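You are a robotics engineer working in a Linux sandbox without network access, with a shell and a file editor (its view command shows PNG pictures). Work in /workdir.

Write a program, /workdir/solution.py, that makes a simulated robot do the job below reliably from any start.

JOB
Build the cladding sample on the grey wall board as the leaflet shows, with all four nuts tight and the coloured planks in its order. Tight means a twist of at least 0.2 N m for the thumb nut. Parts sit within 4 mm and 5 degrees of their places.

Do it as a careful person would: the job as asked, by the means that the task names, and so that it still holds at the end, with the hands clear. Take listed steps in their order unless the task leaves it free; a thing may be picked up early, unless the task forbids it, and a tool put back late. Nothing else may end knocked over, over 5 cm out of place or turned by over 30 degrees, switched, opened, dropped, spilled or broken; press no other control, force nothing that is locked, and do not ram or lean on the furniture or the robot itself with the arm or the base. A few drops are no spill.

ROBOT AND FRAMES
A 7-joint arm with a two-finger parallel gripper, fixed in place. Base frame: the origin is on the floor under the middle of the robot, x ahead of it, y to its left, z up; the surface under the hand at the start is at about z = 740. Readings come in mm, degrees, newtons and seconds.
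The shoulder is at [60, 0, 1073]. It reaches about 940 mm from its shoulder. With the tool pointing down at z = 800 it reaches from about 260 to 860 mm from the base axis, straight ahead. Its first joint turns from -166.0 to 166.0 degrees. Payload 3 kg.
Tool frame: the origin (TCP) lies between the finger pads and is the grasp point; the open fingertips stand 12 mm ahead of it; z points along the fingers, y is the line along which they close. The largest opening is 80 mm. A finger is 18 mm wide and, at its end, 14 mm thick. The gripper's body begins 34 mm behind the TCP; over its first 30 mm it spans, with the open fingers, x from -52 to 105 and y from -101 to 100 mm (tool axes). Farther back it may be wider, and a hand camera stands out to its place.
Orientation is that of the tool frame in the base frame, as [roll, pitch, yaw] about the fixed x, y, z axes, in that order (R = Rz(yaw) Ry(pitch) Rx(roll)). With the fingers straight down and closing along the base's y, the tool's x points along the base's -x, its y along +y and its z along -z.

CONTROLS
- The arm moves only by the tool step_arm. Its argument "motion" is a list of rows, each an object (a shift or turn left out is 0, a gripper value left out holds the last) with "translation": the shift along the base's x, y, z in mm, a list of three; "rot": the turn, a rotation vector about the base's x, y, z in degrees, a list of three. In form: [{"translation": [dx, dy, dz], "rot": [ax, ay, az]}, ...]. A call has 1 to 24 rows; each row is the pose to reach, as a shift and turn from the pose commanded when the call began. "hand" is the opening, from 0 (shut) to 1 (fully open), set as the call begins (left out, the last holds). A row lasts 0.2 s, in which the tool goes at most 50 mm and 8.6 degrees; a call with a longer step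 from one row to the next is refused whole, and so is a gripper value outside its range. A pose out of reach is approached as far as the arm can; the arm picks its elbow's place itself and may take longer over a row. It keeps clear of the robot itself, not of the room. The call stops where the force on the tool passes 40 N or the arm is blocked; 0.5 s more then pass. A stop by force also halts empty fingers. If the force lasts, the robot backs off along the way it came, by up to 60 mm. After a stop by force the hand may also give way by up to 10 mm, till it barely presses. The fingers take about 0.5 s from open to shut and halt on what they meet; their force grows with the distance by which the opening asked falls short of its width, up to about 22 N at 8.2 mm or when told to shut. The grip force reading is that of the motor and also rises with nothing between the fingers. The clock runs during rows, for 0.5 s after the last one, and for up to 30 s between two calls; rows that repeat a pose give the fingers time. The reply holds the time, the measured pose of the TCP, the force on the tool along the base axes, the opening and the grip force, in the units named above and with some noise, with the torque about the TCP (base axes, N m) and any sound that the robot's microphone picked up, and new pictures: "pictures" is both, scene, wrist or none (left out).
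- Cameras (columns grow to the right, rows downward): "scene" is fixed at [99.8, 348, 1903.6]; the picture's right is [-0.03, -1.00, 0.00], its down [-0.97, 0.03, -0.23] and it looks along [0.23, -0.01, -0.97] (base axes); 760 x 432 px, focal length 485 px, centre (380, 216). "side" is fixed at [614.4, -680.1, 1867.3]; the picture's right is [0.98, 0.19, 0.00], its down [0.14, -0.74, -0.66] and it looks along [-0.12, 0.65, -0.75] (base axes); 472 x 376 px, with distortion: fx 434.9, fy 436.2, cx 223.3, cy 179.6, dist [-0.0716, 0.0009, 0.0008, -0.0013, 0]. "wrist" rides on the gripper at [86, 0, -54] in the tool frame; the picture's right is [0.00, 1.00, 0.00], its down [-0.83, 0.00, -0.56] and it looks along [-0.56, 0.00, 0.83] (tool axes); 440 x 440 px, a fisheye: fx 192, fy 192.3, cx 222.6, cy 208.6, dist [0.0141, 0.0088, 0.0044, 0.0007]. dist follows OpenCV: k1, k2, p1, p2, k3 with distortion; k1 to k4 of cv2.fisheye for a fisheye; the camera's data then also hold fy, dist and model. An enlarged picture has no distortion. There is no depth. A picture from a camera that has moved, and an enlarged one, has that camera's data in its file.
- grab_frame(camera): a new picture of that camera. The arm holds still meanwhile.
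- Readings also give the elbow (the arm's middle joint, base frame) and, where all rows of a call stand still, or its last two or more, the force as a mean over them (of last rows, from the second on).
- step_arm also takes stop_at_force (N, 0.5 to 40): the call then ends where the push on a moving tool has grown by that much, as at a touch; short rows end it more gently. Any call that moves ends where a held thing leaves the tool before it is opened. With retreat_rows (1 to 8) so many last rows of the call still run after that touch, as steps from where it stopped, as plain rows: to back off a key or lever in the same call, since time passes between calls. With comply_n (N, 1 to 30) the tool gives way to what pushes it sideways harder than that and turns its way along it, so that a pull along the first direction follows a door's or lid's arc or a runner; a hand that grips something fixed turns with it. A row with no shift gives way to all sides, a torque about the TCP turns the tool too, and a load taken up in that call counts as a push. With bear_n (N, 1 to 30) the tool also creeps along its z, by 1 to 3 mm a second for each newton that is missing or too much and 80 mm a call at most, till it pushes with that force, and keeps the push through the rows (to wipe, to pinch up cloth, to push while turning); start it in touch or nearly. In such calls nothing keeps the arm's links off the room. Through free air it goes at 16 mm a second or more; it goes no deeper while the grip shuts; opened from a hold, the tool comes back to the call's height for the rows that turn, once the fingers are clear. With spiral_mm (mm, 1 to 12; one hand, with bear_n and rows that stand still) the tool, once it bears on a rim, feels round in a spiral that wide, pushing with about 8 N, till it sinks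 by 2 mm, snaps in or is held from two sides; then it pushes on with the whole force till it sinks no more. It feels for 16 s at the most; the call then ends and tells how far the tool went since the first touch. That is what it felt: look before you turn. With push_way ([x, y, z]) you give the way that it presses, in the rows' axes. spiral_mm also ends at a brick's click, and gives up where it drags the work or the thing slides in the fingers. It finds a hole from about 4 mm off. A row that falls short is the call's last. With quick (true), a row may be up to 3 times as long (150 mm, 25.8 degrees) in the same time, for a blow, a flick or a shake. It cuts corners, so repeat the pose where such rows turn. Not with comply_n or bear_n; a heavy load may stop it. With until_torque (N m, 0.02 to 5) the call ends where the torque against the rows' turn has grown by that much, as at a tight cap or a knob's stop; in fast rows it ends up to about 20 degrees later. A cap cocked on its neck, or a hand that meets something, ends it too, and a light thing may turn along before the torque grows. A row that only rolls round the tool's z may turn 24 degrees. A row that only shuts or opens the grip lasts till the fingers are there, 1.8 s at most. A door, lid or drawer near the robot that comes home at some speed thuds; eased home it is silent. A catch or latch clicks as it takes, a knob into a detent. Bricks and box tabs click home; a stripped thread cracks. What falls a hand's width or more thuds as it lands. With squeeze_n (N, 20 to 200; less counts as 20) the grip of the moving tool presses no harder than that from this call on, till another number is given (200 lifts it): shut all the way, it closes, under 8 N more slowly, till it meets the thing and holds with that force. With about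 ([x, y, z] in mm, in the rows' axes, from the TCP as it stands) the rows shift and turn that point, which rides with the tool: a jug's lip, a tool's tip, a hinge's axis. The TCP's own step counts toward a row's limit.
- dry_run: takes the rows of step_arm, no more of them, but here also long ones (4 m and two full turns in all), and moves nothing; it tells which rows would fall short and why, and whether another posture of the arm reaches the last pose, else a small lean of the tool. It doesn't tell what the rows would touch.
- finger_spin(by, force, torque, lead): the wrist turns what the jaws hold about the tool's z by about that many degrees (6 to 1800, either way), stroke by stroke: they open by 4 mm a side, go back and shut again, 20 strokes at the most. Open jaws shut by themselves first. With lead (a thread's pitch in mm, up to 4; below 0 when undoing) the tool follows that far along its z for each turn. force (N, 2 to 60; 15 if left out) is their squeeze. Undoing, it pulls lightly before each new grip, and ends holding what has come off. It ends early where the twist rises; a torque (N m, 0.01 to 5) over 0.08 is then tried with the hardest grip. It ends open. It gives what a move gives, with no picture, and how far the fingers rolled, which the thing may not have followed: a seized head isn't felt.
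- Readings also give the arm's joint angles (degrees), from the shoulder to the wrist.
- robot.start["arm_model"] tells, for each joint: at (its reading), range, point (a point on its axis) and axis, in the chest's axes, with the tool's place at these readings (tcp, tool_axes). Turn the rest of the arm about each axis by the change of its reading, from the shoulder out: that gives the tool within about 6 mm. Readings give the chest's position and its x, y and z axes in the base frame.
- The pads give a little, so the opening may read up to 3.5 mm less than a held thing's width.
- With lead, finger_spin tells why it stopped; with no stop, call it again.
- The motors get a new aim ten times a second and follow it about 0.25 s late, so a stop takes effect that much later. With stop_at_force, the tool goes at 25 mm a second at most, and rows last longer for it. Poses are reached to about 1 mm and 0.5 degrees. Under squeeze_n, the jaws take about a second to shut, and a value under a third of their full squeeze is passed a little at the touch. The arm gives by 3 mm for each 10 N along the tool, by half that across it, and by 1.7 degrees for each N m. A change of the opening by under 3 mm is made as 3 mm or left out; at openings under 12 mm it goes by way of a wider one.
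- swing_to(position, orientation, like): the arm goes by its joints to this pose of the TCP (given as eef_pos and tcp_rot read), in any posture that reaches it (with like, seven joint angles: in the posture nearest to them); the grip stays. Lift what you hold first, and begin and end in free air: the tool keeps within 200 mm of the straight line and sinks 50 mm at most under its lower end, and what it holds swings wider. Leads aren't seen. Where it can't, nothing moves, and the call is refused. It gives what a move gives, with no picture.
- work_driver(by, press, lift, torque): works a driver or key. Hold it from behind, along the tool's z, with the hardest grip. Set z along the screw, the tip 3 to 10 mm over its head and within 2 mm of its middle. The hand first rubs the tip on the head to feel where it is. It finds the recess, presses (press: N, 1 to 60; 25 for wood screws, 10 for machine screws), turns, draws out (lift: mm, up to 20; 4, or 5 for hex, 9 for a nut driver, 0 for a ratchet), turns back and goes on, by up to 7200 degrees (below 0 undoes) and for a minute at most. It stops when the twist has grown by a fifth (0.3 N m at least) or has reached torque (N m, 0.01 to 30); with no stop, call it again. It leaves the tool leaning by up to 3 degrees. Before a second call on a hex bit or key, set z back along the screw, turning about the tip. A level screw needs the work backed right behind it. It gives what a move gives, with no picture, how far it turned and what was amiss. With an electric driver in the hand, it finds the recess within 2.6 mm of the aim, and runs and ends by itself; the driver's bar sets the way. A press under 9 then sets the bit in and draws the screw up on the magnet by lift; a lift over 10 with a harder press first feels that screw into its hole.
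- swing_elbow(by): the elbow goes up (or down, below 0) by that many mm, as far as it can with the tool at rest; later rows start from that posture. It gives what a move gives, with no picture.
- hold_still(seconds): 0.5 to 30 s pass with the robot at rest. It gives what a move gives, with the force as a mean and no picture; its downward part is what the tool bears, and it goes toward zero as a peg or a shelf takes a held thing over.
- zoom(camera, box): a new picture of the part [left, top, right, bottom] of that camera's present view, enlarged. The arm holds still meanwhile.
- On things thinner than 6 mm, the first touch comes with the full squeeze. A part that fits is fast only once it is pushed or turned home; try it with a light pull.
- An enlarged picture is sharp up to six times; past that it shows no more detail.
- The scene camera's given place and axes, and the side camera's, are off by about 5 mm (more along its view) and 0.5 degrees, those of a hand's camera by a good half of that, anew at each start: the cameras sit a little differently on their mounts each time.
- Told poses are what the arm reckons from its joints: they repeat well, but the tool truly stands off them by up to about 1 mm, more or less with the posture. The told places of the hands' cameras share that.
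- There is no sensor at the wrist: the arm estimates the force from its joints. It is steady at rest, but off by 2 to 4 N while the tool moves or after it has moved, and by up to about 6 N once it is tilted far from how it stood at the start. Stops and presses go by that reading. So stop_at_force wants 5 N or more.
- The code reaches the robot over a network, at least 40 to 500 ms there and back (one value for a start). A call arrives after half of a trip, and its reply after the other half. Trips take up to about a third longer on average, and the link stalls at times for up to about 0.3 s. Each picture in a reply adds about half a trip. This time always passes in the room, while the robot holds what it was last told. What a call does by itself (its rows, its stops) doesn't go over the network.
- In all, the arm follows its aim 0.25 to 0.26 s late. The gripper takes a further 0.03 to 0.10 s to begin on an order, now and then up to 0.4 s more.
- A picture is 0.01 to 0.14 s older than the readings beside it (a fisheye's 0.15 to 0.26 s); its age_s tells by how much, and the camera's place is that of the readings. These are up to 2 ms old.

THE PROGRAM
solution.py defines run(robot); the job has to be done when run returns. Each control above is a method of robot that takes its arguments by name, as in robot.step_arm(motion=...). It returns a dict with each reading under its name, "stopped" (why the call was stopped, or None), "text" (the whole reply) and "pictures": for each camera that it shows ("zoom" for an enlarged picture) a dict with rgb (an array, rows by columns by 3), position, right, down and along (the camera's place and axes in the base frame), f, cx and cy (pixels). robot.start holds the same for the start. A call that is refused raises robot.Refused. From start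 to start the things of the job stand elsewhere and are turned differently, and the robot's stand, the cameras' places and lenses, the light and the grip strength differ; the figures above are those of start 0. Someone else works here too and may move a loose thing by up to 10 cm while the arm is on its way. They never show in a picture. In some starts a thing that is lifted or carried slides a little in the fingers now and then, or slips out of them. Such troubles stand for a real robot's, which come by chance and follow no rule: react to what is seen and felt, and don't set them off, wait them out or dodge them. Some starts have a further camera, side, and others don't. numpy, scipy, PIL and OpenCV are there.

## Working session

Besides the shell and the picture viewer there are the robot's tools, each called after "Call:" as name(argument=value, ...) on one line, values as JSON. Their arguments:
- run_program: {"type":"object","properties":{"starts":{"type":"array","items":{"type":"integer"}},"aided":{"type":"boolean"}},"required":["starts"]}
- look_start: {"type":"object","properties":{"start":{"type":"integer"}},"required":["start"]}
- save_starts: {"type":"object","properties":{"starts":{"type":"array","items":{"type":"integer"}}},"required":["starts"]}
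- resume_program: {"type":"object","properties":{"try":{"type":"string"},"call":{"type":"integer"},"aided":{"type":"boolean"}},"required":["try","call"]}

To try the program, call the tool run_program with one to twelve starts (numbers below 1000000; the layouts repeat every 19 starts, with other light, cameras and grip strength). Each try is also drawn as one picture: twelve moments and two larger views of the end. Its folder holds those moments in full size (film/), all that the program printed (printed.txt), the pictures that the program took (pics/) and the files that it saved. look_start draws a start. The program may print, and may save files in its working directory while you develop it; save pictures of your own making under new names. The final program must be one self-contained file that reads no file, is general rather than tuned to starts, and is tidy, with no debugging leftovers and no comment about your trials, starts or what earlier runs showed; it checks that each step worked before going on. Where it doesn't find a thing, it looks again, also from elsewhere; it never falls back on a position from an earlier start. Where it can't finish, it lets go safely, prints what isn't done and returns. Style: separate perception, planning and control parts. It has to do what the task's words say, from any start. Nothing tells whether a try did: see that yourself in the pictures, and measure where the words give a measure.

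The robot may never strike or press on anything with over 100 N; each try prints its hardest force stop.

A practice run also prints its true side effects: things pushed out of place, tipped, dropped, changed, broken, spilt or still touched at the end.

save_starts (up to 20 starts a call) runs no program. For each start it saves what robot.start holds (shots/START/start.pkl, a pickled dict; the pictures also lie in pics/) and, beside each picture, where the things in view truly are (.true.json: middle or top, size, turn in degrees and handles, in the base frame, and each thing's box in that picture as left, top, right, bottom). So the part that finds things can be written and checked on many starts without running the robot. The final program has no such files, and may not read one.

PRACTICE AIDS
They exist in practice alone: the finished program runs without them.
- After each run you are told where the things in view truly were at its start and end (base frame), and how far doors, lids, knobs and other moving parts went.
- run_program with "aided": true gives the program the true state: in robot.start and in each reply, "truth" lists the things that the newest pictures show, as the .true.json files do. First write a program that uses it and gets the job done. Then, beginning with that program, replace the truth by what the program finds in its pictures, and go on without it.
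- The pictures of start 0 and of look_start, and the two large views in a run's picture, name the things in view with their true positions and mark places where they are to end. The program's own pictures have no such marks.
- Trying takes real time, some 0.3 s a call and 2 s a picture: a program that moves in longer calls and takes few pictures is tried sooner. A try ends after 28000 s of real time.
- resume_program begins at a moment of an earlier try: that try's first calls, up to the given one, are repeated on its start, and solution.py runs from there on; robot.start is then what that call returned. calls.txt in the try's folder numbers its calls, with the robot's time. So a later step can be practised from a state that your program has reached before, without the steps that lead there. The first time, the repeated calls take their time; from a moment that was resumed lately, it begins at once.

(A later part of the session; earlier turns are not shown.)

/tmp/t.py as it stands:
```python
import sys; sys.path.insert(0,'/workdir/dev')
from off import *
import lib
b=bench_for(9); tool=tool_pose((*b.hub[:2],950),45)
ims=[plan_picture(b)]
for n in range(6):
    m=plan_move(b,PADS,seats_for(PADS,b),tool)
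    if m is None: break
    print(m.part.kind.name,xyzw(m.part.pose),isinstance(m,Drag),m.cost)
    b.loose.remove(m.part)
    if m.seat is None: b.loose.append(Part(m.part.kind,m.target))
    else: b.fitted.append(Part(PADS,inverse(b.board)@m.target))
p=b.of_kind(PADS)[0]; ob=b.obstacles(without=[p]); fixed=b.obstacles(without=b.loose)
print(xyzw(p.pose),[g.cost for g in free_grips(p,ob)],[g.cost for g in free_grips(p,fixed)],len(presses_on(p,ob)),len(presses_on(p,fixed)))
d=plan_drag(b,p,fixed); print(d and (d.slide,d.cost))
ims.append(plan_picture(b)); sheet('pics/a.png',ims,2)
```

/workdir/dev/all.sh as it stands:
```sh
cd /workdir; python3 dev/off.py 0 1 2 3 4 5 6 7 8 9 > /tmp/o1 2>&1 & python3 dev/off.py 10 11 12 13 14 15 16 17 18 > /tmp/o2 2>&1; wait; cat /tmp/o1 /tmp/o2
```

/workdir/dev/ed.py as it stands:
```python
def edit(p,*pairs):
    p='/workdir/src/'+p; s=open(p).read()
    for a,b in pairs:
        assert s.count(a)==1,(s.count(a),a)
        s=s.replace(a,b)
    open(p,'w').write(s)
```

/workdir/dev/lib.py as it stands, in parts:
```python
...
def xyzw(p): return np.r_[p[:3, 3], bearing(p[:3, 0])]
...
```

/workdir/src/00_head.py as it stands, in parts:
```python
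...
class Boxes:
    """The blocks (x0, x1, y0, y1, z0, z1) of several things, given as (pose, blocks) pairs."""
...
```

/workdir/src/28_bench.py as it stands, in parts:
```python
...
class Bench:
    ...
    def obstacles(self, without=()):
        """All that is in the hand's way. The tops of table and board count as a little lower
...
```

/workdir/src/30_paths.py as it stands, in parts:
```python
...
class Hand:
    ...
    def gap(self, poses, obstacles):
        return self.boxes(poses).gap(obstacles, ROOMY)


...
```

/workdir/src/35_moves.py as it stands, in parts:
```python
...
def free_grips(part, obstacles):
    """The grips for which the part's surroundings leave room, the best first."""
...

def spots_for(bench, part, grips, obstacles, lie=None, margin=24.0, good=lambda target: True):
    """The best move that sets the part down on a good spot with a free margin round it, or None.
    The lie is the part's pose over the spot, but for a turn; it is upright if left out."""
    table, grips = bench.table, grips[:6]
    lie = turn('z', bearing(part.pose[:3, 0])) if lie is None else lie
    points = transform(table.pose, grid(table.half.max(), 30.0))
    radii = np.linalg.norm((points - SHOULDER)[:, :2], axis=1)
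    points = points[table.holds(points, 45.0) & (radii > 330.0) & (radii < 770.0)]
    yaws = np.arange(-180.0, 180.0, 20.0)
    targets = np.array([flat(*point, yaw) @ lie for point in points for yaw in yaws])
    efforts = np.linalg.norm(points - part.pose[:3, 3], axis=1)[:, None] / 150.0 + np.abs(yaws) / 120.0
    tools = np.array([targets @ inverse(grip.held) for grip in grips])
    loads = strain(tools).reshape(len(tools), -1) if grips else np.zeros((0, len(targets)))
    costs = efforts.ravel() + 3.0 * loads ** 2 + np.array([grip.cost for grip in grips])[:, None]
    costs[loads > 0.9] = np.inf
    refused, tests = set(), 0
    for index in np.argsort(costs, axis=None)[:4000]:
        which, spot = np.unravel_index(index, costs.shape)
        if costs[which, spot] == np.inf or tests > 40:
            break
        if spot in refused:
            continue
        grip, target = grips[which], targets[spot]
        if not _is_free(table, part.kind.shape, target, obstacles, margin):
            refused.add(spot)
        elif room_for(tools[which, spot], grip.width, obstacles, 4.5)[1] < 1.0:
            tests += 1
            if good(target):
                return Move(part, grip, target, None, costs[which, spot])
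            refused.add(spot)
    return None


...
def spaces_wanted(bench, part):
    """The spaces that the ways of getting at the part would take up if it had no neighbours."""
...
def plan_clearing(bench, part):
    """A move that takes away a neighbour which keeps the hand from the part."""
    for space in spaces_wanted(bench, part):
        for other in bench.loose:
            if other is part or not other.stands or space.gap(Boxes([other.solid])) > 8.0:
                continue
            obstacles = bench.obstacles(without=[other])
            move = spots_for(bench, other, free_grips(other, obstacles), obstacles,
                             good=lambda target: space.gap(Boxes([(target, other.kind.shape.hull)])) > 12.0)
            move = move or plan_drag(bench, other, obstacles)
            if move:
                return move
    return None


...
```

View /workdir/pics/a.png

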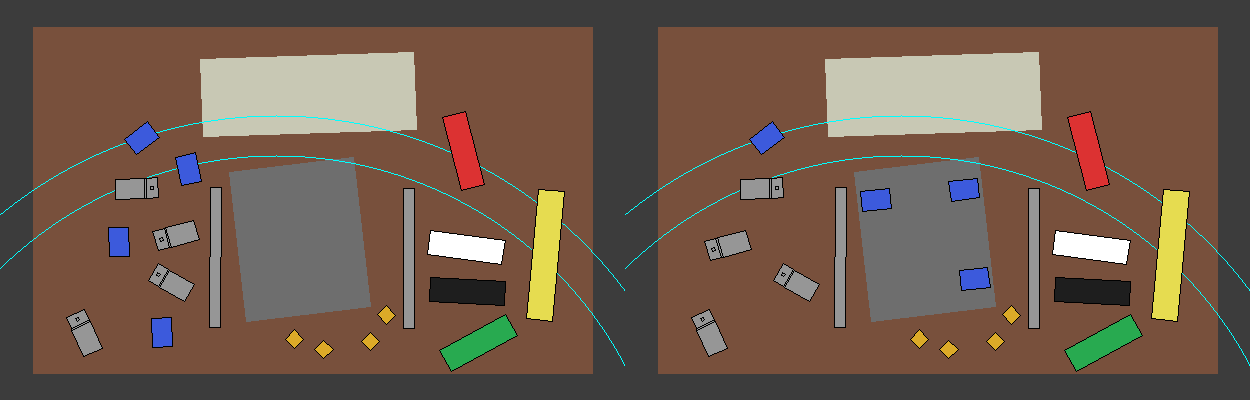

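```bash
cd /workdir && ls -d runs/*start47 runs/*start28; grep "plan \|SETBACK" runs/028_start47/events.log | uniq -f2 | head -16 | cut -c1-140; cat >> /tmp/t.py <<'E'
for space in spaces_wanted(b,p):
    for o in b.loose:
        if o is not p and space.gap(Boxes([o.solid]))<=8:
            ob=b.obstacles(without=[o]); gs=free_grips(o,ob); print(o.kind.name,xyzw(o.pose),[(round(g.cost,1),g.width) for g in gs[:6]])
            def good(t):
                g=space.gap(Boxes([(t,o.kind.shape.hull)])); print('   ',xyzw(t),round(g,1),end=';'); return g>12
            m=spots_for(b,o,gs,ob,good=good); print(m and xyzw(m.target))
E
python3 /tmp/t.py | tail -4 | cut -c1-900
```

```text
runs/017_start28
runs/028_start47
[29 45s] plan pad seat c1.5 tilt-0 tw-26 s0.00 w40 p6.0 at 203.9 472.5 740.0 -43.0 546.0 282.9 760.0 -128.3 cpu0.1
[32 59s] plan pad seat c0.3 tilt-0 tw-26 s0.00 w40 p6.0 at 203.0 472.9 740.0 -42.9 546.0 282.9 760.0 -128.3 cpu0.2
[47 87s] plan pad seat c2.0 tilt-0 tw64 s0.00 w58 p6.0 at 270.6 660.6 740.0 -43.5 657.4 424.3 760.0 -128.3 cpu0.1
[50 93s] plan pad seat c0.9 tilt-0 tw64 s0.00 w58 p6.0 at 270.6 660.8 740.0 -43.5 657.4 424.3 760.0 -128.3 cpu0.1
[57 106s] SETBACK the pad slipped out of the fingers at 328.8 625.9 819.6 0.0 -0.1 -56.1
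[73 129s] plan pad seat c1.2 tilt-0 tw-33 s0.00 w40 p6.0 at 304.8 679.5 740.0 -53.6 657.4 424.3 760.0 -128.3 cpu0.1
[76 140s] plan pad seat c0.8 tilt-0 tw-33 s0.00 w40 p6.0 at 304.6 679.5 740.0 -53.5 657.4 424.3 760.0 -128.3 cpu0.1
[91 168s] plan pad seat c2.5 tilt-0 tw-90 s0.76 w58 p6.0 at 471.9 666.8 740.0 -31.7 518.6 534.4 760.0 51.6 cpu0.0
[94 171s] plan pad seat c2.0 tilt-0 tw-90 s0.76 w58 p6.0 at 471.4 666.8 740.0 -31.7 518.6 534.4 760.0 51.6 cpu0.0
[109 199s] plan bracket table c0.8 tilt-0 tw86 s0.00 w40 p6.0 at 361.0 590.3 740.0 -119.4 265.7 613.9 740.0 -99.4 cpu2.0
[112 205s] plan bracket DRAG c1.5 tilt12 tw159 s0.07 w0 p0.0 at 370.6 711.5 740.0 46.7 -35.0 0.0 0.0 cpu4.8
[115 215s] plan bracket DRAG c1.5 tilt12 tw159 s0.08 w0 p0.0 at 370.9 711.8 740.0 47.2 -35.0 0.0 0.0 cpu4.9
[124 235s] plan pad DRAG c9.3 tilt37 tw160 s0.82 w0 p0.0 at 449.1 776.8 740.0 83.8 45.0 -77.9 0.0 cpu1.1
[127 239s] plan pad DRAG c9.1 tilt37 tw160 s0.81 w0 p0.0 at 449.1 775.9 740.0 84.1 45.0 -77.9 0.0 cpu1.1
[136 257s] plan pad seat c5.8 tilt24 tw114 s0.95 w40 p6.0 at 493.7 699.1 740.0 83.4 406.8 394.0 760.0 51.7 cpu0.0
[139 260s] plan pad seat c5.6 tilt24 tw114 s0.96 w40 p6.0 at 493.5 699.3 740.0 83.4 406.8 394.0 760.0 51.7 cpu0.0
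[450.54 775.22 740.    82.85] [] [] 1 25
(array([-88.39, -88.39,   0.  ]), np.float64(4.02489950846441))
bracket [372.55 710.38 740.    47.2 ] [(np.float64(0.2), 40), (np.float64(0.9), 40), (np.float64(1.6), 40), (np.float64(2.0), 40), (np.float64(2.1), 40), (np.float64(2.6), 40)]
    [350.41 698.99 740.    47.2 ] -22.5;    [371.7  677.86 740.    47.2 ] -19.4;    [350.41 698.99 740.    27.2 ] -22.5;    [329.11 720.12 740.    47.2 ] -17.2;    [414.13 678.02 740.    47.2 ] -17.2;    [392.99 656.73 740.    47.2 ] -17.2;    [371.7  677.86 740.    27.2 ] -17.2;    [371.7  677.86 740.    67.2 ] -19.7;    [329.11 720.12 740.    27.2 ] -17.5;    [350.41 698.99 740.     7.2 ] -20.5;    [371.86 635.43 740.    47.2 ] -17.2;    [414.13 678.02 740.    27.2 ] -17.2;    [392.99 656.73 740.    67.2 ] -17.2;    [392.99 656.73 740.    27.2 ] -17.2;    [371.7  677.86 740.    87.2 ] -17.2;    [371.7  677.86 740.     7.2 ] -20.9;    [350.57 656.57 740.    27.2 ] -17.3;    [350.73 614.14 740.    47.2 ] -17.2;    [350.41 698.99 740.   -12.8 ] -17.6;    [371.86 635.43 740.    67.2 ] -17.2;    [371.86 635.43 740.    27.2 ] -17.2;    [414.13 678.02 740.     7.2 ] -18.3;    [392.99 656.73 7
```

```bash
cd /workdir && python3 - <<'E'
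import sys; sys.path.insert(0,'dev')
from ed import edit
edit('35_moves.py',
("def spots_for(bench, part, grips, obstacles, lie=None, margin=24.0, good=lambda target: True):",
 "def spots_for(bench, part, grips, obstacles, lie=None, margin=24.0, good=lambda target: True, tests=40):"),
("""    refused, tests = set(), 0
    for index in np.argsort(costs, axis=None)[:4000]:
""","""    refused = set()
    for index in np.argsort(costs, axis=None)[:8000]:
"""),
("        if costs[which, spot] == np.inf or tests > 40:\n","        if costs[which, spot] == np.inf or not tests:\n"),
("            tests += 1\n","            tests -= 1\n"),
("""            move = spots_for(bench, other, free_grips(other, obstacles), obstacles,
""","""            move = spots_for(bench, other, free_grips(other, obstacles), obstacles, tests=1000,
"""))
E
(time bash dev/all.sh) 2>&1 | cut -c1-200 | grep "^9\|^17\|^18\|NO\|!\|real"
```

```text
9 9s >bra:1.0/t0/p6.0(2s) >bra:1.8/t0/p6.0(2s) DRAG-pad:4.0/t37/tw180/s0.54/L125(1s) braPIN:6.9/t0/p6.0 gre:3.8/t0/p6.0 >red:7.2/t-23/p6.0
17 5s DRAG-pad:1.5/t0/tw30/s0.00/L35(2s) >pad:0.8/t0/p6.0 pad:4.6/t12/p6.0 >bra:7.0/t-32/p6.0 red:4.4/t0/p6.0
18 5s >bra:1.1/t12/p6.0 >pad:7.3/t24/p6.0 >braPIN:8.2/t12/p6.0 DRAG-red:2.5/t22/tw-1/s0.12/L90(2s)
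real	0m48.404s
```

```bash
cd /workdir; ls; cat dev/build.py; cat dev/use.sh; cat dev/spy.py; wc -l src/*.py; ls runs | tail -20
```

```text
dev
pics
runs
shots
solution.py
src
start0
import glob,re,sys
t=''.join(open(f).read() for f in sorted(glob.glob('/workdir/src/*.py')))
t=re.sub(r'\n{4,}','\n\n\n',t)
open('/workdir/solution.py','w').write(t)
print(len(t.splitlines()),'lines; longest',max(len(l) for l in t.splitlines()))
#!/bin/bash
# use.sh [runs/NNN_startX/s####.pkl|-] [drops expr]  -> dev wrapper as solution.py
if [ -n "$1" ] && [ "$1" != "-" ]; then r=",resume='/workdir/$1'"; fi
if [ -n "$2" ]; then d=",drops=$2"; fi
printf "import sys; sys.path.insert(0,'/workdir/dev')\nimport spy\ndef run(robot): spy.main(robot$r$d)\n" > /workdir/solution.py
"""dev wrapper: logs calls, fits and states"""
import lib, traceback
from lib import *
class Rob:
    def __init__(s,r,n=0): s.r=r; s.n=n; s.start=r.start; s.Refused=r.Refused; s.t=r.start['time']
    def __getattr__(s,name):
        f=getattr(s.r,name)
        def g(**k):
            s.n+=1; rep=f(**k); s.t=rep.get('time',s.t)
            if name not in('zoom','grab_frame'):
                o={a:(round(b,2) if isinstance(b,float) else b) for a,b in k.items() if a!='motion'}
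                log(' .%d %s %d %s p%s w%.1f g%.0f F%s T%.2f q%s %s %s'%(s.n,'' if name=='step_arm' else name,len(k.get('motion',[])),o or '',rep['eef_pos'],rep['gripper_width'],rep['gripper_force'],rep['contact_force'],rep['torque'][2],[round(q) for q in rep['joint angles']],rep['stopped'] and rep['stopped'][:70] or '',rep.get('sound') or ''),f='calls.log')
            return rep
        return g
R=[None]; CARRIES={}; DROPS={}
def log(m,f=None):
    for n in (['calls.log'] if f else ['calls.log','events.log']): open(n,'a').write(('' if f else '[%d %.0fs] '%(R[0].n,R[0].t))+m+'\n')
def f2(v): return ' '.join('%.1f'%x for x in v)
def wrapf(obj,name,after):
    old=getattr(obj,name)
    def new(*a,**k):
        t0=time.process_time(); r=old(*a,**k); after(r,time.process_time()-t0,*a,**k); return r
    setattr(obj,name,new)
def tilt(t): return np.degrees(np.arccos(-t[2,2]))*np.sign(t[2,0])
last={}
def keep(tag,view,items):
    import copy
    n='v%04d_%s'%(R[0].n,tag); cv2.imwrite(n+'.jpg',overlay(view,items,sc=1,text=n)[:,:,::-1],[1,92])
    v=copy.copy(view); v._responses={}; v.__dict__.pop('levels',None); pickle.dump((v,[(getattr(i[0],'members',None) and 'G' or [k.name for k in KIT+[WALL_BOARD] if k.shape is i[0]][0],i[1]) for i in items]),open(n+'.pkl','wb'))
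def state(job):
    b=job.scout.bench; a=job.arm; P=lambda p:p and (p.kind.name,p.pose,p.match,p.detail)
    return dict(table=(b.table.pose,b.table.half,b.table.walls),board=b.board,leaflet=b.leaflet,loose=[P(p) for p in b.loose],fitted=[P(p) for p in b.fitted],order=[k.name for k in job.order],arm=(None,a.mount,a.offset,a.aim,P(a.held)),mislaid=[P(p) for p in b.mislaid],vanished=[P(p) for p in b.vanished])
NAMES={k.name:k for k in KIT}
def bench_of(D):
    P=lambda t:Part(NAMES[t[0]],*t[1:])
    return Bench(Table(*D['table']),D['board'],D['leaflet'],[P(t) for t in D['loose']],[P(t) for t in D['fitted']],[P(t) for t in D.get('mislaid',[])],[P(t) for t in D.get('vanished',[])])
def restore(job,D):
    a=job.arm; old,a.mount,a.offset,a.aim,h=D['arm']
    if old is not None: a.aim=a.aim@inverse(a.offset); a.offset=np.eye(4)
    a.pose=a.pose@a.offset; a.held=h and Part(NAMES[h[0]],*h[1:])
    job.bench=job.scout.bench=bench_of(D); job.order=[NAMES[n] for n in D['order']]; job.handler=Handler(job.scout)
def install():
    def m(r,dt,b,kind,*a):
        if r is None: log('plan none'); return
        if not r.part.stands and not isinstance(r,Drag): log('rescue roll%.0f lay incl%.0f roll%.0f up[%s]'%(np.degrees(np.arcsin(r.grip.tool[2,1])),np.degrees(np.arccos(np.clip(-(r.target@inverse(r.grip.held))[2,2],-1,1))),np.degrees(np.arcsin((r.target@inverse(r.grip.held))[2,1])),f2(10*r.target[2,:3])))
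        log('plan %s %s c%.1f tilt%.0f tw%.0f s%.2f w%.0f p%.1f at %s %s cpu%.1f'%(r.part.kind.name,'DRAG' if isinstance(r,Drag) else 'table' if r.seat is None else 'seat',r.cost,tilt(r.grip.tool),twist_of(r.grip.tool),strain([r.grip.tool])[0],r.grip.width,r.grip.play,f2(xyzw(r.part.pose)),f2(r.slide) if isinstance(r,Drag) else f2(xyzw(r.target)),dt))
    wrapf(lib,'plan_move',m)
    def h(r,dt,view,held,*_):
        log('inhand %s d[%s] sup%.2f n%d cpu%.1f'%(held.kind.name,f2(six(shift(*-held.middle)@r.pose@inverse(held.pose)@shift(*held.middle))),r.support,r.count,dt)); keep('hand',view,[(held.kind.shape,view.tool@r.pose)])
    wrapf(lib,'locate_in_hand',h)
    def fp(r,dt,views,shape,pose,*a,**k): last['fit']=r; last['pose']=pose; last['view']=views[0]; last['shape']=shape
    wrapf(lib,'fit_pose',fp)
    def rf(r,dt,view,kind,pose,*a):
        if sys._getframe(2).f_code.co_name=='inspect': log('close %s d[%s] sup%.2f n%d'%(kind.name,f2(xyzw(inverse(pose)@r.pose)),r.support,r.count)); keep('close',view,[(kind.shape,r.pose)])
    wrapf(lib,'refine',rf)
    def sb(r,dt,s,view,screens):
        f=last['fit']; log('board d[%s] sup%.2f n%d cpu%.1f'%(f2(xyzw(inverse(last['pose'])@f.pose)),f.support,f.count,dt))
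        if f.support<.55: keep('board',view,[(last['shape'],f.pose)])
    wrapf(Scout,'sight_board',sb)
    def mb(r,dt,s,parts,*a):
        log('onboard '+'; '.join('%s d[%s] z%.1f sup%.2f n%d'%(p.kind.name,f2(six(inverse(p.pose)@f.pose)),f.pose[2,3],f.support,f.count) for p,f in zip(parts,r))); keep('on',last['view'],[(last['shape'],last['fit'].pose)])
    wrapf(Scout,'measure_on_board',mb)
    def ti(r,dt,b,view): log('take_in cpu%.1f missing %s'%(dt,[k.name for k in b.missing()])); keep('all',view,[(p.kind.shape,p.pose) for p in b.loose])
    wrapf(Bench,'take_in',ti)
    def fe(r,dt,a,target,*_): log('feel %s off[%s] w%.1f'%(r,f2((a.pose-target)[:3,3]),a.width))
    wrapf(Arm,'feel',fe)
    def lr(r,dt,s,point):
        log('round at %s'%f2(point))
    wrapf(Scout,'look_round',lr)
    def ff(r,dt,pairs,table,kind,*a):
        it=[(kind.shape,r.pose)] if r else []
        for i,(a,b) in enumerate(pairs): keep('round%da'%i,a,[]); keep('round%db'%i,b,it)
        log('FOUND %s %s cpu%.1f'%(kind.name,r and 'm%.2f mid[%s] up[%s] stands %s'%(r.match,f2(r.middle),f2(10*r.pose[2,:3]),r.stands),dt))
    wrapf(lib,'find_fallen',ff)
    def sw(r,dt,a,pose,part=1.0): log('swing %.2f off %.1f/%.1f q%s'%(part,distance(a.pose,pose),angle_between(a.pose,pose),np.round(a.joints)),f='calls.log')
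    wrapf(Arm,'swing_to',sw)
    gu=Job.give_up
    def give(job,e): log('GIVEUP '+''.join(traceback.format_exception(e))); gu(job,e)
    Job.give_up=give
    co=Handler._carry_over
    def carry(h,target,height):
        a=h.arm; k=a.held.kind.name.split()[-1]; CARRIES[k]=CARRIES.get(k,0)+1; inj=DROPS.get((k,CARRIES[k]))
        if inj:
            frac,up,roll=inj; tool=clear_above(target@inverse(a.held.pose),a.hand,h.bench.obstacles(),height)
            c=plan_route(a.aim,tool,a.hand,h.bench.obstacles(),h.bench.hub); ps=[p for s,e in zip([a.aim]+c,c) for p in between(s,e,30.)]
            a.follow(ps[:max(1,int(frac*len(ps)))])
            if up: a.travel([raised(a.aim,up)])
            if roll: a.travel([a.aim@turn('y',roll)])
            part=a.held_at(a.aim); log('INJECT drop '+k); a.set_opening(min(80,a.width+14)); a.set_opening(0.0)
            raise Mislaid('the %s slipped (injected)'%k,part)
        return co(h,target,height)
    Handler._carry_over=carry
    old=Job._advance
    def adv(job,kind):
        pickle.dump(state(job),open('s%04d.pkl'%R[0].n,'wb')); log('ADVANCE '+kind.name); return old(job,kind)
    Job._advance=adv
    old2=Job._recover
    def rec(job,s):
        pickle.dump(dict(state(job),setback=(str(s),isinstance(s,Mislaid) and (s.part.kind.name,s.part.pose))),open('s%04d.pkl'%R[0].n,'wb')); log('SETBACK '+str(s)+(' at '+f2(six(s.part.pose)) if isinstance(s,Mislaid) else '')); return old2(job,s)
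    Job._recover=rec
def main(robot,resume=None,drops=None):
    install(); n=0
    if drops=='random':
        g=np.random.default_rng(int(abs(np.asarray(robot.start['pictures']['wrist']['rgb'],int).sum())))
        for k,ns in dict(pad=(1,4),bracket=(1,4),nut=(1,4),slab=(1,),rail=(1,),plank=(1,4)).items():
            for i in ns: DROPS[k,i]=(g.uniform(.2,1),g.choice([0,0,30]),0)
    elif drops: DROPS.update(drops)
    if resume and robot.start['time']>1: n=int(resume[-8:-4])
    r=R[0]=Rob(robot,n); t0=time.time()
    try:
        if n:
            job=Job(r); D=pickle.load(open(resume,'rb')); restore(job,D)
            try:
                if D.get('setback'): m,p=D['setback']; job._recover(Mislaid(m,Part(NAMES[p[0]],p[1])) if p else Setback(m))
                job.build()
            except Exception as e: job.give_up(e)
        else: lib.run(r)
    except Exception as e:
        log(traceback.format_exc()); print('EXC',repr(e)[:200])
    print('calls',r.n,'real %.0f cpu %.0f'%(time.time()-t0,time.process_time()))
   160 src/00_head.py
   355 src/10_shapes.py
   298 src/20_views.py
   246 src/25_finding.py
   197 src/26_strays.py
   115 src/28_bench.py
   152 src/30_paths.py
   272 src/35_moves.py
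   141 src/36_rescue.py
    47 src/38_seats.py
   185 src/40_arm.py
   297 src/50_survey.py
   270 src/60_handling.py
   202 src/70_job.py
  2937 total
028_start47
028_start48
028_start49
029_start38
030_start48
031_start38
031_start48
032_start38
033_start50
033_start51
033_start52
033_start53
033_start54
033_start55
033_start56
033_start57
033_start58
033_start59
033_start60
033_start61
```

```bash
cd /workdir; cat src/00_head.py src/28_bench.py src/30_paths.py
```

```text
"""Builds the cladding sample on the wall board in the order of the leaflet.

Lengths are in mm, angles in degrees, and poses are 4 x 4 matrices in the base frame.
The parts of this file: geometry, shapes, perception, planning, control, and the job itself.
"""
import contextlib
import copy
import functools
import itertools
from collections import namedtuple
from dataclasses import dataclass, field, replace
from functools import cached_property

import cv2
import numpy as np
from scipy import ndimage
from scipy.optimize import least_squares
from scipy.spatial import ConvexHull
from scipy.spatial.transform import Rotation


# ======================================================================================
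# Geometry
# ======================================================================================

ALONG, ACROSS, UP = np.eye(3)


def turn(axis, angle):
    """Pose of a pure turn about the axis 'x', 'y' or 'z'."""
    c, s = np.cos(np.radians(angle)), np.sin(np.radians(angle))
    i, j = {'x': (1, 2), 'y': (2, 0), 'z': (0, 1)}[axis]
    pose = np.eye(4)
    pose[i, i], pose[i, j], pose[j, i], pose[j, j] = c, -s, s, c
    return pose


def shift(x=0.0, y=0.0, z=0.0):
    pose = np.eye(4)
    pose[:3, 3] = x, y, z
    return pose


def flat(x, y, z, yaw):
    return shift(x, y, z) @ turn('z', yaw)


def nudge(values):
    """Pose of a shift and a rotation vector."""
    pose = shift(*values[:3])
    pose[:3, :3] = Rotation.from_rotvec(values[3:], degrees=True).as_matrix()
    return pose


def inverse(pose):
    result = np.eye(4)
    result[:3, :3] = pose[:3, :3].T
    result[:3, 3] = -pose[:3, :3].T @ pose[:3, 3]
    return result


def transform(pose, points):
    return np.asarray(points, float) @ pose[:3, :3].T + pose[:3, 3]


def about(point, motion):
    """The motion, made about this point in place of the origin."""
    return shift(*point) @ motion @ shift(*-np.asarray(point))


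def moved_to(pose, position):
    result = pose.copy()
    result[:3, 3] = position
    return result


def rotation_between(first, second):
    """Rotation vector, in base axes, that takes the first pose's axes to the second's."""
    return Rotation.from_matrix(second[:3, :3] @ first[:3, :3].T).as_rotvec(degrees=True)


def distance(first, second):
    return float(np.linalg.norm(first[:3, 3] - second[:3, 3]))


def angle_between(first, second):
    return float(np.linalg.norm(rotation_between(first, second)))


def bearing(vector):
    return np.degrees(np.arctan2(vector[..., 1], vector[..., 0]))


def direction(angle):
    return np.array([np.cos(np.radians(angle)), np.sin(np.radians(angle)), 0.0])


def wrap(angle, middle=0.0):
    return (angle - middle + 180.0) % 360.0 - 180.0 + middle


def unit(vectors):
    return vectors / np.maximum(np.linalg.norm(vectors, axis=-1, keepdims=True), 1e-9)


def turn_between(first, second):
    """The least turn that takes one direction to another."""
    axis = np.cross(first, second)
    angle = np.degrees(np.arctan2(np.linalg.norm(axis), first @ second))
    return nudge([0, 0, 0, *angle * unit(axis + (1e-6, 0, 0))])


def sphere(count):
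    """Directions spread evenly, from straight up to straight down."""
    heights = 1.0 - (2.0 * np.arange(count) + 1.0) / count
    return np.array([np.sqrt(1.0 - z * z) * direction(137.508 * i) + z * UP
                     for i, z in enumerate(heights)])


def tool_pose(position, yaw, tilt=0.0):
    """Fingers down, the camera looking toward the yaw; a positive tilt raises the camera."""
    return flat(*position, yaw) @ turn('y', 180.0 + tilt)


def tool_yaw(pose):
    return bearing(pose[..., :3, 1]) - 90.0


def block_corners(block):
    return np.array(list(itertools.product(block[0:2], block[2:4], block[4:6])), float)


class Boxes:
    """The blocks (x0, x1, y0, y1, z0, z1) of several things, given as (pose, blocks) pairs."""

    def __init__(self, placed):
        placed = list(placed)
        self.owners = np.repeat(np.arange(len(placed)), [len(blocks) for _, blocks in placed])
        poses = np.array([pose for pose, _ in placed]).reshape(-1, 4, 4)[self.owners]
        blocks = np.vstack([np.zeros((0, 6))] + [blocks for _, blocks in placed])
        self.axes = poses[:, :3, :3]
        self.halves = (blocks[:, 1::2] - blocks[:, 0::2]) / 2
        middles = blocks[:, 0::2] + self.halves
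        self.centres = poses[:, :3, 3] + np.einsum('nij,nj->ni', self.axes, middles)
        self.extents = np.einsum('nij,nj->ni', np.abs(self.axes), self.halves)

    def gap(self, other, enough=30.0):
        """The smallest gap to the other boxes, by separating axes; negative if they overlap."""
        apart = np.abs(self.centres[:, None] - other.centres) - self.extents[:, None] - other.extents
        i, j = np.nonzero(apart.max(2) < enough)
        if not len(i):
            return enough
        mine, theirs = self.axes[i].transpose(0, 2, 1), other.axes[j].transpose(0, 2, 1)
        crossed = np.cross(mine[:, :, None], theirs[:, None, :]).reshape(-1, 9, 3)
        parallel = np.linalg.norm(crossed, axis=2, keepdims=True) < 0.01
        axes = np.concatenate([mine, theirs, np.where(parallel, UP, unit(crossed))], axis=1)
        gaps = (np.abs(axes @ (self.centres[i] - other.centres[j])[:, :, None])
                - np.abs(axes @ self.axes[i]) @ self.halves[i][:, :, None]
                - np.abs(axes @ other.axes[j]) @ other.halves[j][:, :, None])
        return float(min(gaps.max(1).min(), enough))


# ======================================================================================
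# Perception: what is known about the bench
# ======================================================================================


@dataclass
class Bench:
    """The table and what is on it. The poses of fitted parts are in the board's frame. Mislaid
    parts lie somewhere near their poses; vanished ones were last seen at theirs."""

    table: Table
    board: np.ndarray = None
    leaflet: np.ndarray = None
    loose: list = field(default_factory=list)
    fitted: list = field(default_factory=list)
    mislaid: list = field(default_factory=list)
    vanished: list = field(default_factory=list)

    @property
    def hub(self):
        """A point over the table with room all round, where the arm is at ease."""
        return SHOULDER + 450.0 * direction(bearing(self.table.pose[:3, 3] - SHOULDER))

    def footprints(self):
        foot = self.leaflet @ inverse(LEAFLET_LEAN) @ shift(y=50.0)
        return [Table(self.board, BOARD.blocks[0, [1, 3]]), Table(foot, np.array([210.0, 50.0]))]

    def assembly(self):
        return Group([(np.eye(4), BOARD)] + [(part.pose, part.kind.shape) for part in self.fitted])

    def fitted_solids(self):
        return [(self.board @ part.pose, part.kind.shape.hull) for part in self.fitted]

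    def things(self):
        """All that is known to be on the table, as (pose, shape)."""
        return ([(self.board, BOARD), (self.leaflet, LEAFLET)]
                + [(self.board @ part.pose, part.kind.shape) for part in self.fitted]
                + [(part.pose, part.kind.shape) for part in self.loose])

    def fallen(self):
        return sorted((part for part in self.loose if not part.stands), key=lambda part: -part.middle[2])

    def screens(self):
        """What hides the table from view."""
        fixed = [(self.board, BOARD.blocks), (self.leaflet, LEAFLET.hull)]
        return [solid for solid in fixed if solid[0] is not None] + self.fitted_solids()

    def obstacles(self, without=()):
        """All that is in the hand's way. The tops of table and board count as a little lower
        than they are, for the fingers must come close to them."""
        x, y = self.table.half
        walls = {(-1, 0): (-x - 200, -x + 8, -y - 900, y), (1, 0): (x - 8, x + 200, -y - 900, y),
                 (0, 1): (-x - 900, x + 900, y - 8, y + 200)}
        room = [(-x, x, -y, y, -200, -3)] + [(*walls[side], -200, 1200) for side in self.table.walls]
        placed = [(self.table.pose, np.array(room, float))]
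        if self.board is not None:
            placed.append((self.board, np.vstack([BOARD.hull[0] - (0, 0, 0, 0, 0, 3), BOARD.hull[1:]])))
        if self.leaflet is not None:
            placed.append((self.leaflet, LEAFLET.hull + (-6, 6, 0, 6, 0, 3)))
        return Boxes(placed + self.fitted_solids()
                     + [part.solid for part in self.loose if part not in without])

    def of_kind(self, kind):
        return [part for part in self.loose if part.kind is kind]

    def unfitted(self, kind):
        return kind.count - sum(part.kind is kind for part in self.fitted)

    def missing(self):
        return [kind for kind in KIT if len(self.of_kind(kind)) < self.unfitted(kind)]

    def forget(self, part):
        self.loose.remove(part)
        self.vanished.append(part)

    def mislay(self, part):
        self.loose = [other for other in self.loose if other is not part]
        self.mislaid.append(part)

    def doubt(self, part):
        """Ceases to count on a part that is posed in the board's frame."""
        self.fitted = [other for other in self.fitted if other is not part]
        self.mislay(Part(part.kind, self.board @ part.pose))

    def take_in(self, view):
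        """Brings the parts that stand on the table up to date with a whole wrist picture."""
        overhead = Overhead(view, self.screens() + [part.solid for part in self.fallen()])
        for part in [part for part in self.loose if part.stands and _shows_gone(overhead, part)]:
            self.forget(part)
        seen = find_parts(overhead, self.table, [kind for kind in KIT if self.unfitted(kind)])
        for part in seen:
            rivals = [other for other in self.loose if other.stands and part.overlaps(other)]
            if all(_outranks(overhead, part, rival) for rival in rivals):
                self.loose = [other for other in self.loose if other not in rivals] + [part]
        for kind in KIT:
            ranked = sorted(self.of_kind(kind), key=lambda part: (part.stands, -part.match - 0.2 * (part in seen)))
            self.loose = [part for part in self.loose if part not in ranked[self.unfitted(kind):]]


def _body_points(part):
    stencil = upright_stencil(part.kind)
    return transform(part.pose @ inverse(stencil.rest), stencil.inside)


def _shows_gone(overhead, part):
    return overhead.is_near(part.middle) and overhead.share('table', _body_points(part)) > 0.45


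def _outranks(overhead, part, rival):
    """Whether a new sighting is to replace an older one at the same place."""
    if overhead.share('table', _body_points(rival)) > overhead.share('table', _body_points(part)) + 0.08:
        return True
    return part.match * part.detail ** 0.5 > 0.85 * rival.match * rival.detail ** 0.5


# ======================================================================================
# Planning: reach, clearance and routes
# ======================================================================================

SHOULDER = np.array([60.0, 0.0, 1073.0])
UPPER_ARM, FOREARM, FOREARM_KINK, WRIST_OFFSET, HAND_LENGTH = 326.6, 392.8, 12.1, 88.0, 207.0
TWIST_MIDDLE = 45.0
TURN_PER_ROW = 8.0
HIGHEST = 1080.0
ROOMY = 12.0


def _dot(first, second):
    return (first * second).sum(1, keepdims=True)


def _across(vectors, axes):
    return unit(vectors - _dot(vectors, axes) * axes)


def strain(poses):
    """For each tool pose, how near it takes the arm, with its elbow up, to a limit: 0 is easy,
    and above 1 is out of bounds. A nearly straight wrist cannot lean the tool sideways."""
    poses = np.reshape(poses, (-1, 4, 4))
    fingers, camera = poses[:, :3, 2], poses[:, :3, 0]
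    flange = poses[:, :3, 3] - HAND_LENGTH * fingers - SHOULDER
    wrist = flange
    for _ in range(4):
        span = np.linalg.norm(wrist, axis=1, keepdims=True)
        ahead, above = unit(wrist), _across(UP[None], unit(wrist))
        cosine = (span ** 2 + FOREARM ** 2 - UPPER_ARM ** 2) / (2 * span * FOREARM)
        forearm_dip = np.degrees(np.arccos(np.clip(cosine, -1, 1))) + FOREARM_KINK
        tool_dip = np.degrees(np.arctan2(-_dot(fingers, above), _dot(fingers, ahead)))
        dip = np.radians(np.minimum(forearm_dip, tool_dip - 20.0))
        inward = -_across(np.cos(dip) * ahead - np.sin(dip) * above, fingers)
        wrist = flange + WRIST_OFFSET * inward
    bend = tool_dip - forearm_dip
    lean = np.degrees(np.arcsin(np.abs(_dot(fingers, np.cross(ahead, above)))))
    twist = np.degrees(np.arctan2(_dot(np.cross(camera, inward), fingers), _dot(inward, camera)))
    radius = np.linalg.norm(poses[:, :2, 3] - SHOULDER[:2], axis=1, keepdims=True)
    wound = np.maximum(np.abs(wrap(twist - TWIST_MIDDLE)), np.abs(twist_of(poses) - TWIST_MIDDLE)[:, None])
    return np.max([0.0 * span, (span - 675.0) / 39.0, (300.0 - radius) / 55.0, -bend / 20.0,
                   (lean - 3.0) / (1.3 * np.maximum(bend, 0.0) + 5.0), (wound - 115.0) / 38.0], axis=0)[:, 0]


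def twist_of(pose):
    """How far the hand is turned from looking straight away from the robot."""
    return wrap(tool_yaw(pose) - bearing(pose[..., :3, 3] - SHOULDER), TWIST_MIDDLE)


def between(start, end, step):
    """Poses on a straight line, turning the way round that the wrist's range allows."""
    yaws = [bearing(pose[:3, 3] - SHOULDER) + twist_of(pose) for pose in (start, end)]
    leans = [turn('z', -yaw) @ pose for yaw, pose in zip(yaws, (start, end))]
    lean = rotation_between(*leans)
    angle = np.linalg.norm(lean + (yaws[1] - yaws[0]) * UP)
    count = int(max(1, np.ceil(distance(start, end) / step), np.ceil(angle / TURN_PER_ROW)))
    poses = []
    for part in np.arange(1, count + 1) / count:
        yaw = yaws[0] + part * (yaws[1] - yaws[0])
        axes = turn('z', yaw) @ nudge([0, 0, 0, *(part * lean)]) @ leans[0]
        poses.append(moved_to(axes, start[:3, 3] + part * (end[:3, 3] - start[:3, 3])))
    return poses


def nearest_on_path(path, pose):
    """The pose on the path that comes nearest to the given one."""
    options = []
    for start, end in zip(path, path[1:]):
        leg = np.r_[end[:3, 3] - start[:3, 3], rotation_between(start, end)]
        gone = np.r_[pose[:3, 3] - start[:3, 3], rotation_between(start, pose)]
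        part = np.clip(gone @ leg / max(leg @ leg, 1e-9), 0.0, 1.0)
        axes = nudge([0, 0, 0, *(part * leg[3:])]) @ start
        options.append((np.linalg.norm(gone - part * leg),
                        moved_to(axes, start[:3, 3] + part * leg[:3])))
    return min(options, key=lambda option: option[0])[1]


def raised(pose, height):
    return shift(z=height) @ pose


@dataclass
class Hand:
    """The hand at some opening, with the part that it holds (posed in the tool frame)."""

    opening: float
    held: Part = None

    @cached_property
    def blocks(self):
        return np.vstack([HAND_BODY, finger_blocks(self.opening)])

    def boxes(self, poses):
        placed = [(pose, self.blocks) for pose in poses]
        if self.held:
            placed += [(pose @ self.held.pose, self.held.kind.shape.hull) for pose in poses]
        return Boxes(placed)

    def lowest(self, poses):
        """The height of the empty hand's lowest point at each pose."""
        corners = np.vstack([block_corners(block) for block in self.blocks])
        return (poses[..., 2, :3] @ corners.T).min(-1) + poses[..., 2, 3]

    def gap(self, poses, obstacles):
        return self.boxes(poses).gap(obstacles, ROOMY)


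def clear_above(pose, hand, obstacles, least):
    """The lowest pose, at least so far above the given one, that has room all round."""
    poses = [raised(pose, least + more) for more in range(0, 61, 10)]
    return max(poses, key=lambda option: min(hand.gap([option], obstacles), ROOMY - 2.0))


def _drawn_toward(pose, hub, most):
    offset = (hub - pose[:3, 3]) * (1, 1, 0)
    return shift(*unit(offset) * min(most, np.linalg.norm(offset))) @ pose


def _eased(pose, height, hub, pull):
    """The pose at this height, drawn toward the hub, and upright if drawn at all."""
    position = _drawn_toward(raised(pose, height - pose[2, 3]), hub, pull)[:3, 3]
    return tool_pose(position, tool_yaw(pose)) if pull else moved_to(pose, position)


def plan_route(start, goal, hand, obstacles, hub):
    """The corners of a low way between two tool poses that keeps clear, or None."""
    needed = min(hand.gap([start, goal], obstacles), ROOMY) - 1.0
    allowed = max(1.0, strain([start, goal]).max() + 0.05)
    pulls = itertools.product((0, 130, 260, 600), repeat=2)
    detours = sorted(itertools.product((0, 15, 30, 50, 80, 120, 170, 230), pulls),
                     key=lambda detour: detour[0] + 0.15 * sum(detour[1]))
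    routes = [[start, goal]]
    for rise, (out, back) in detours:
        height = min(max(start[2, 3], goal[2, 3]) + rise, HIGHEST + 10.0)
        stops = (start, 0), (start, out), (goal, back), (goal, 0)
        routes.append([start] + [_eased(pose, height, hub, pull) for pose, pull in stops] + [goal])
    for corners in routes:
        poses = [pose for a, b in zip(corners, corners[1:]) for pose in between(a, b, 22.0)]
        if strain(poses).max() <= allowed and hand.gap(poses, obstacles) >= needed:
            return [b for a, b in zip(corners, corners[1:])
                    if distance(a, b) + angle_between(a, b) > 0.01] or [goal]
    return None


def vantage(pose, hand, obstacles, hub):
    """The pose itself, or the nearest toward the hub that the hand can take at ease."""
    poses = [_drawn_toward(pose, hub, pull) for pull in range(0, 700, 20)]
    return next((option for option, load in zip(poses, strain(poses))
                 if load < 0.7 and hand.gap([option], obstacles) >= ROOMY), poses[-1])
```

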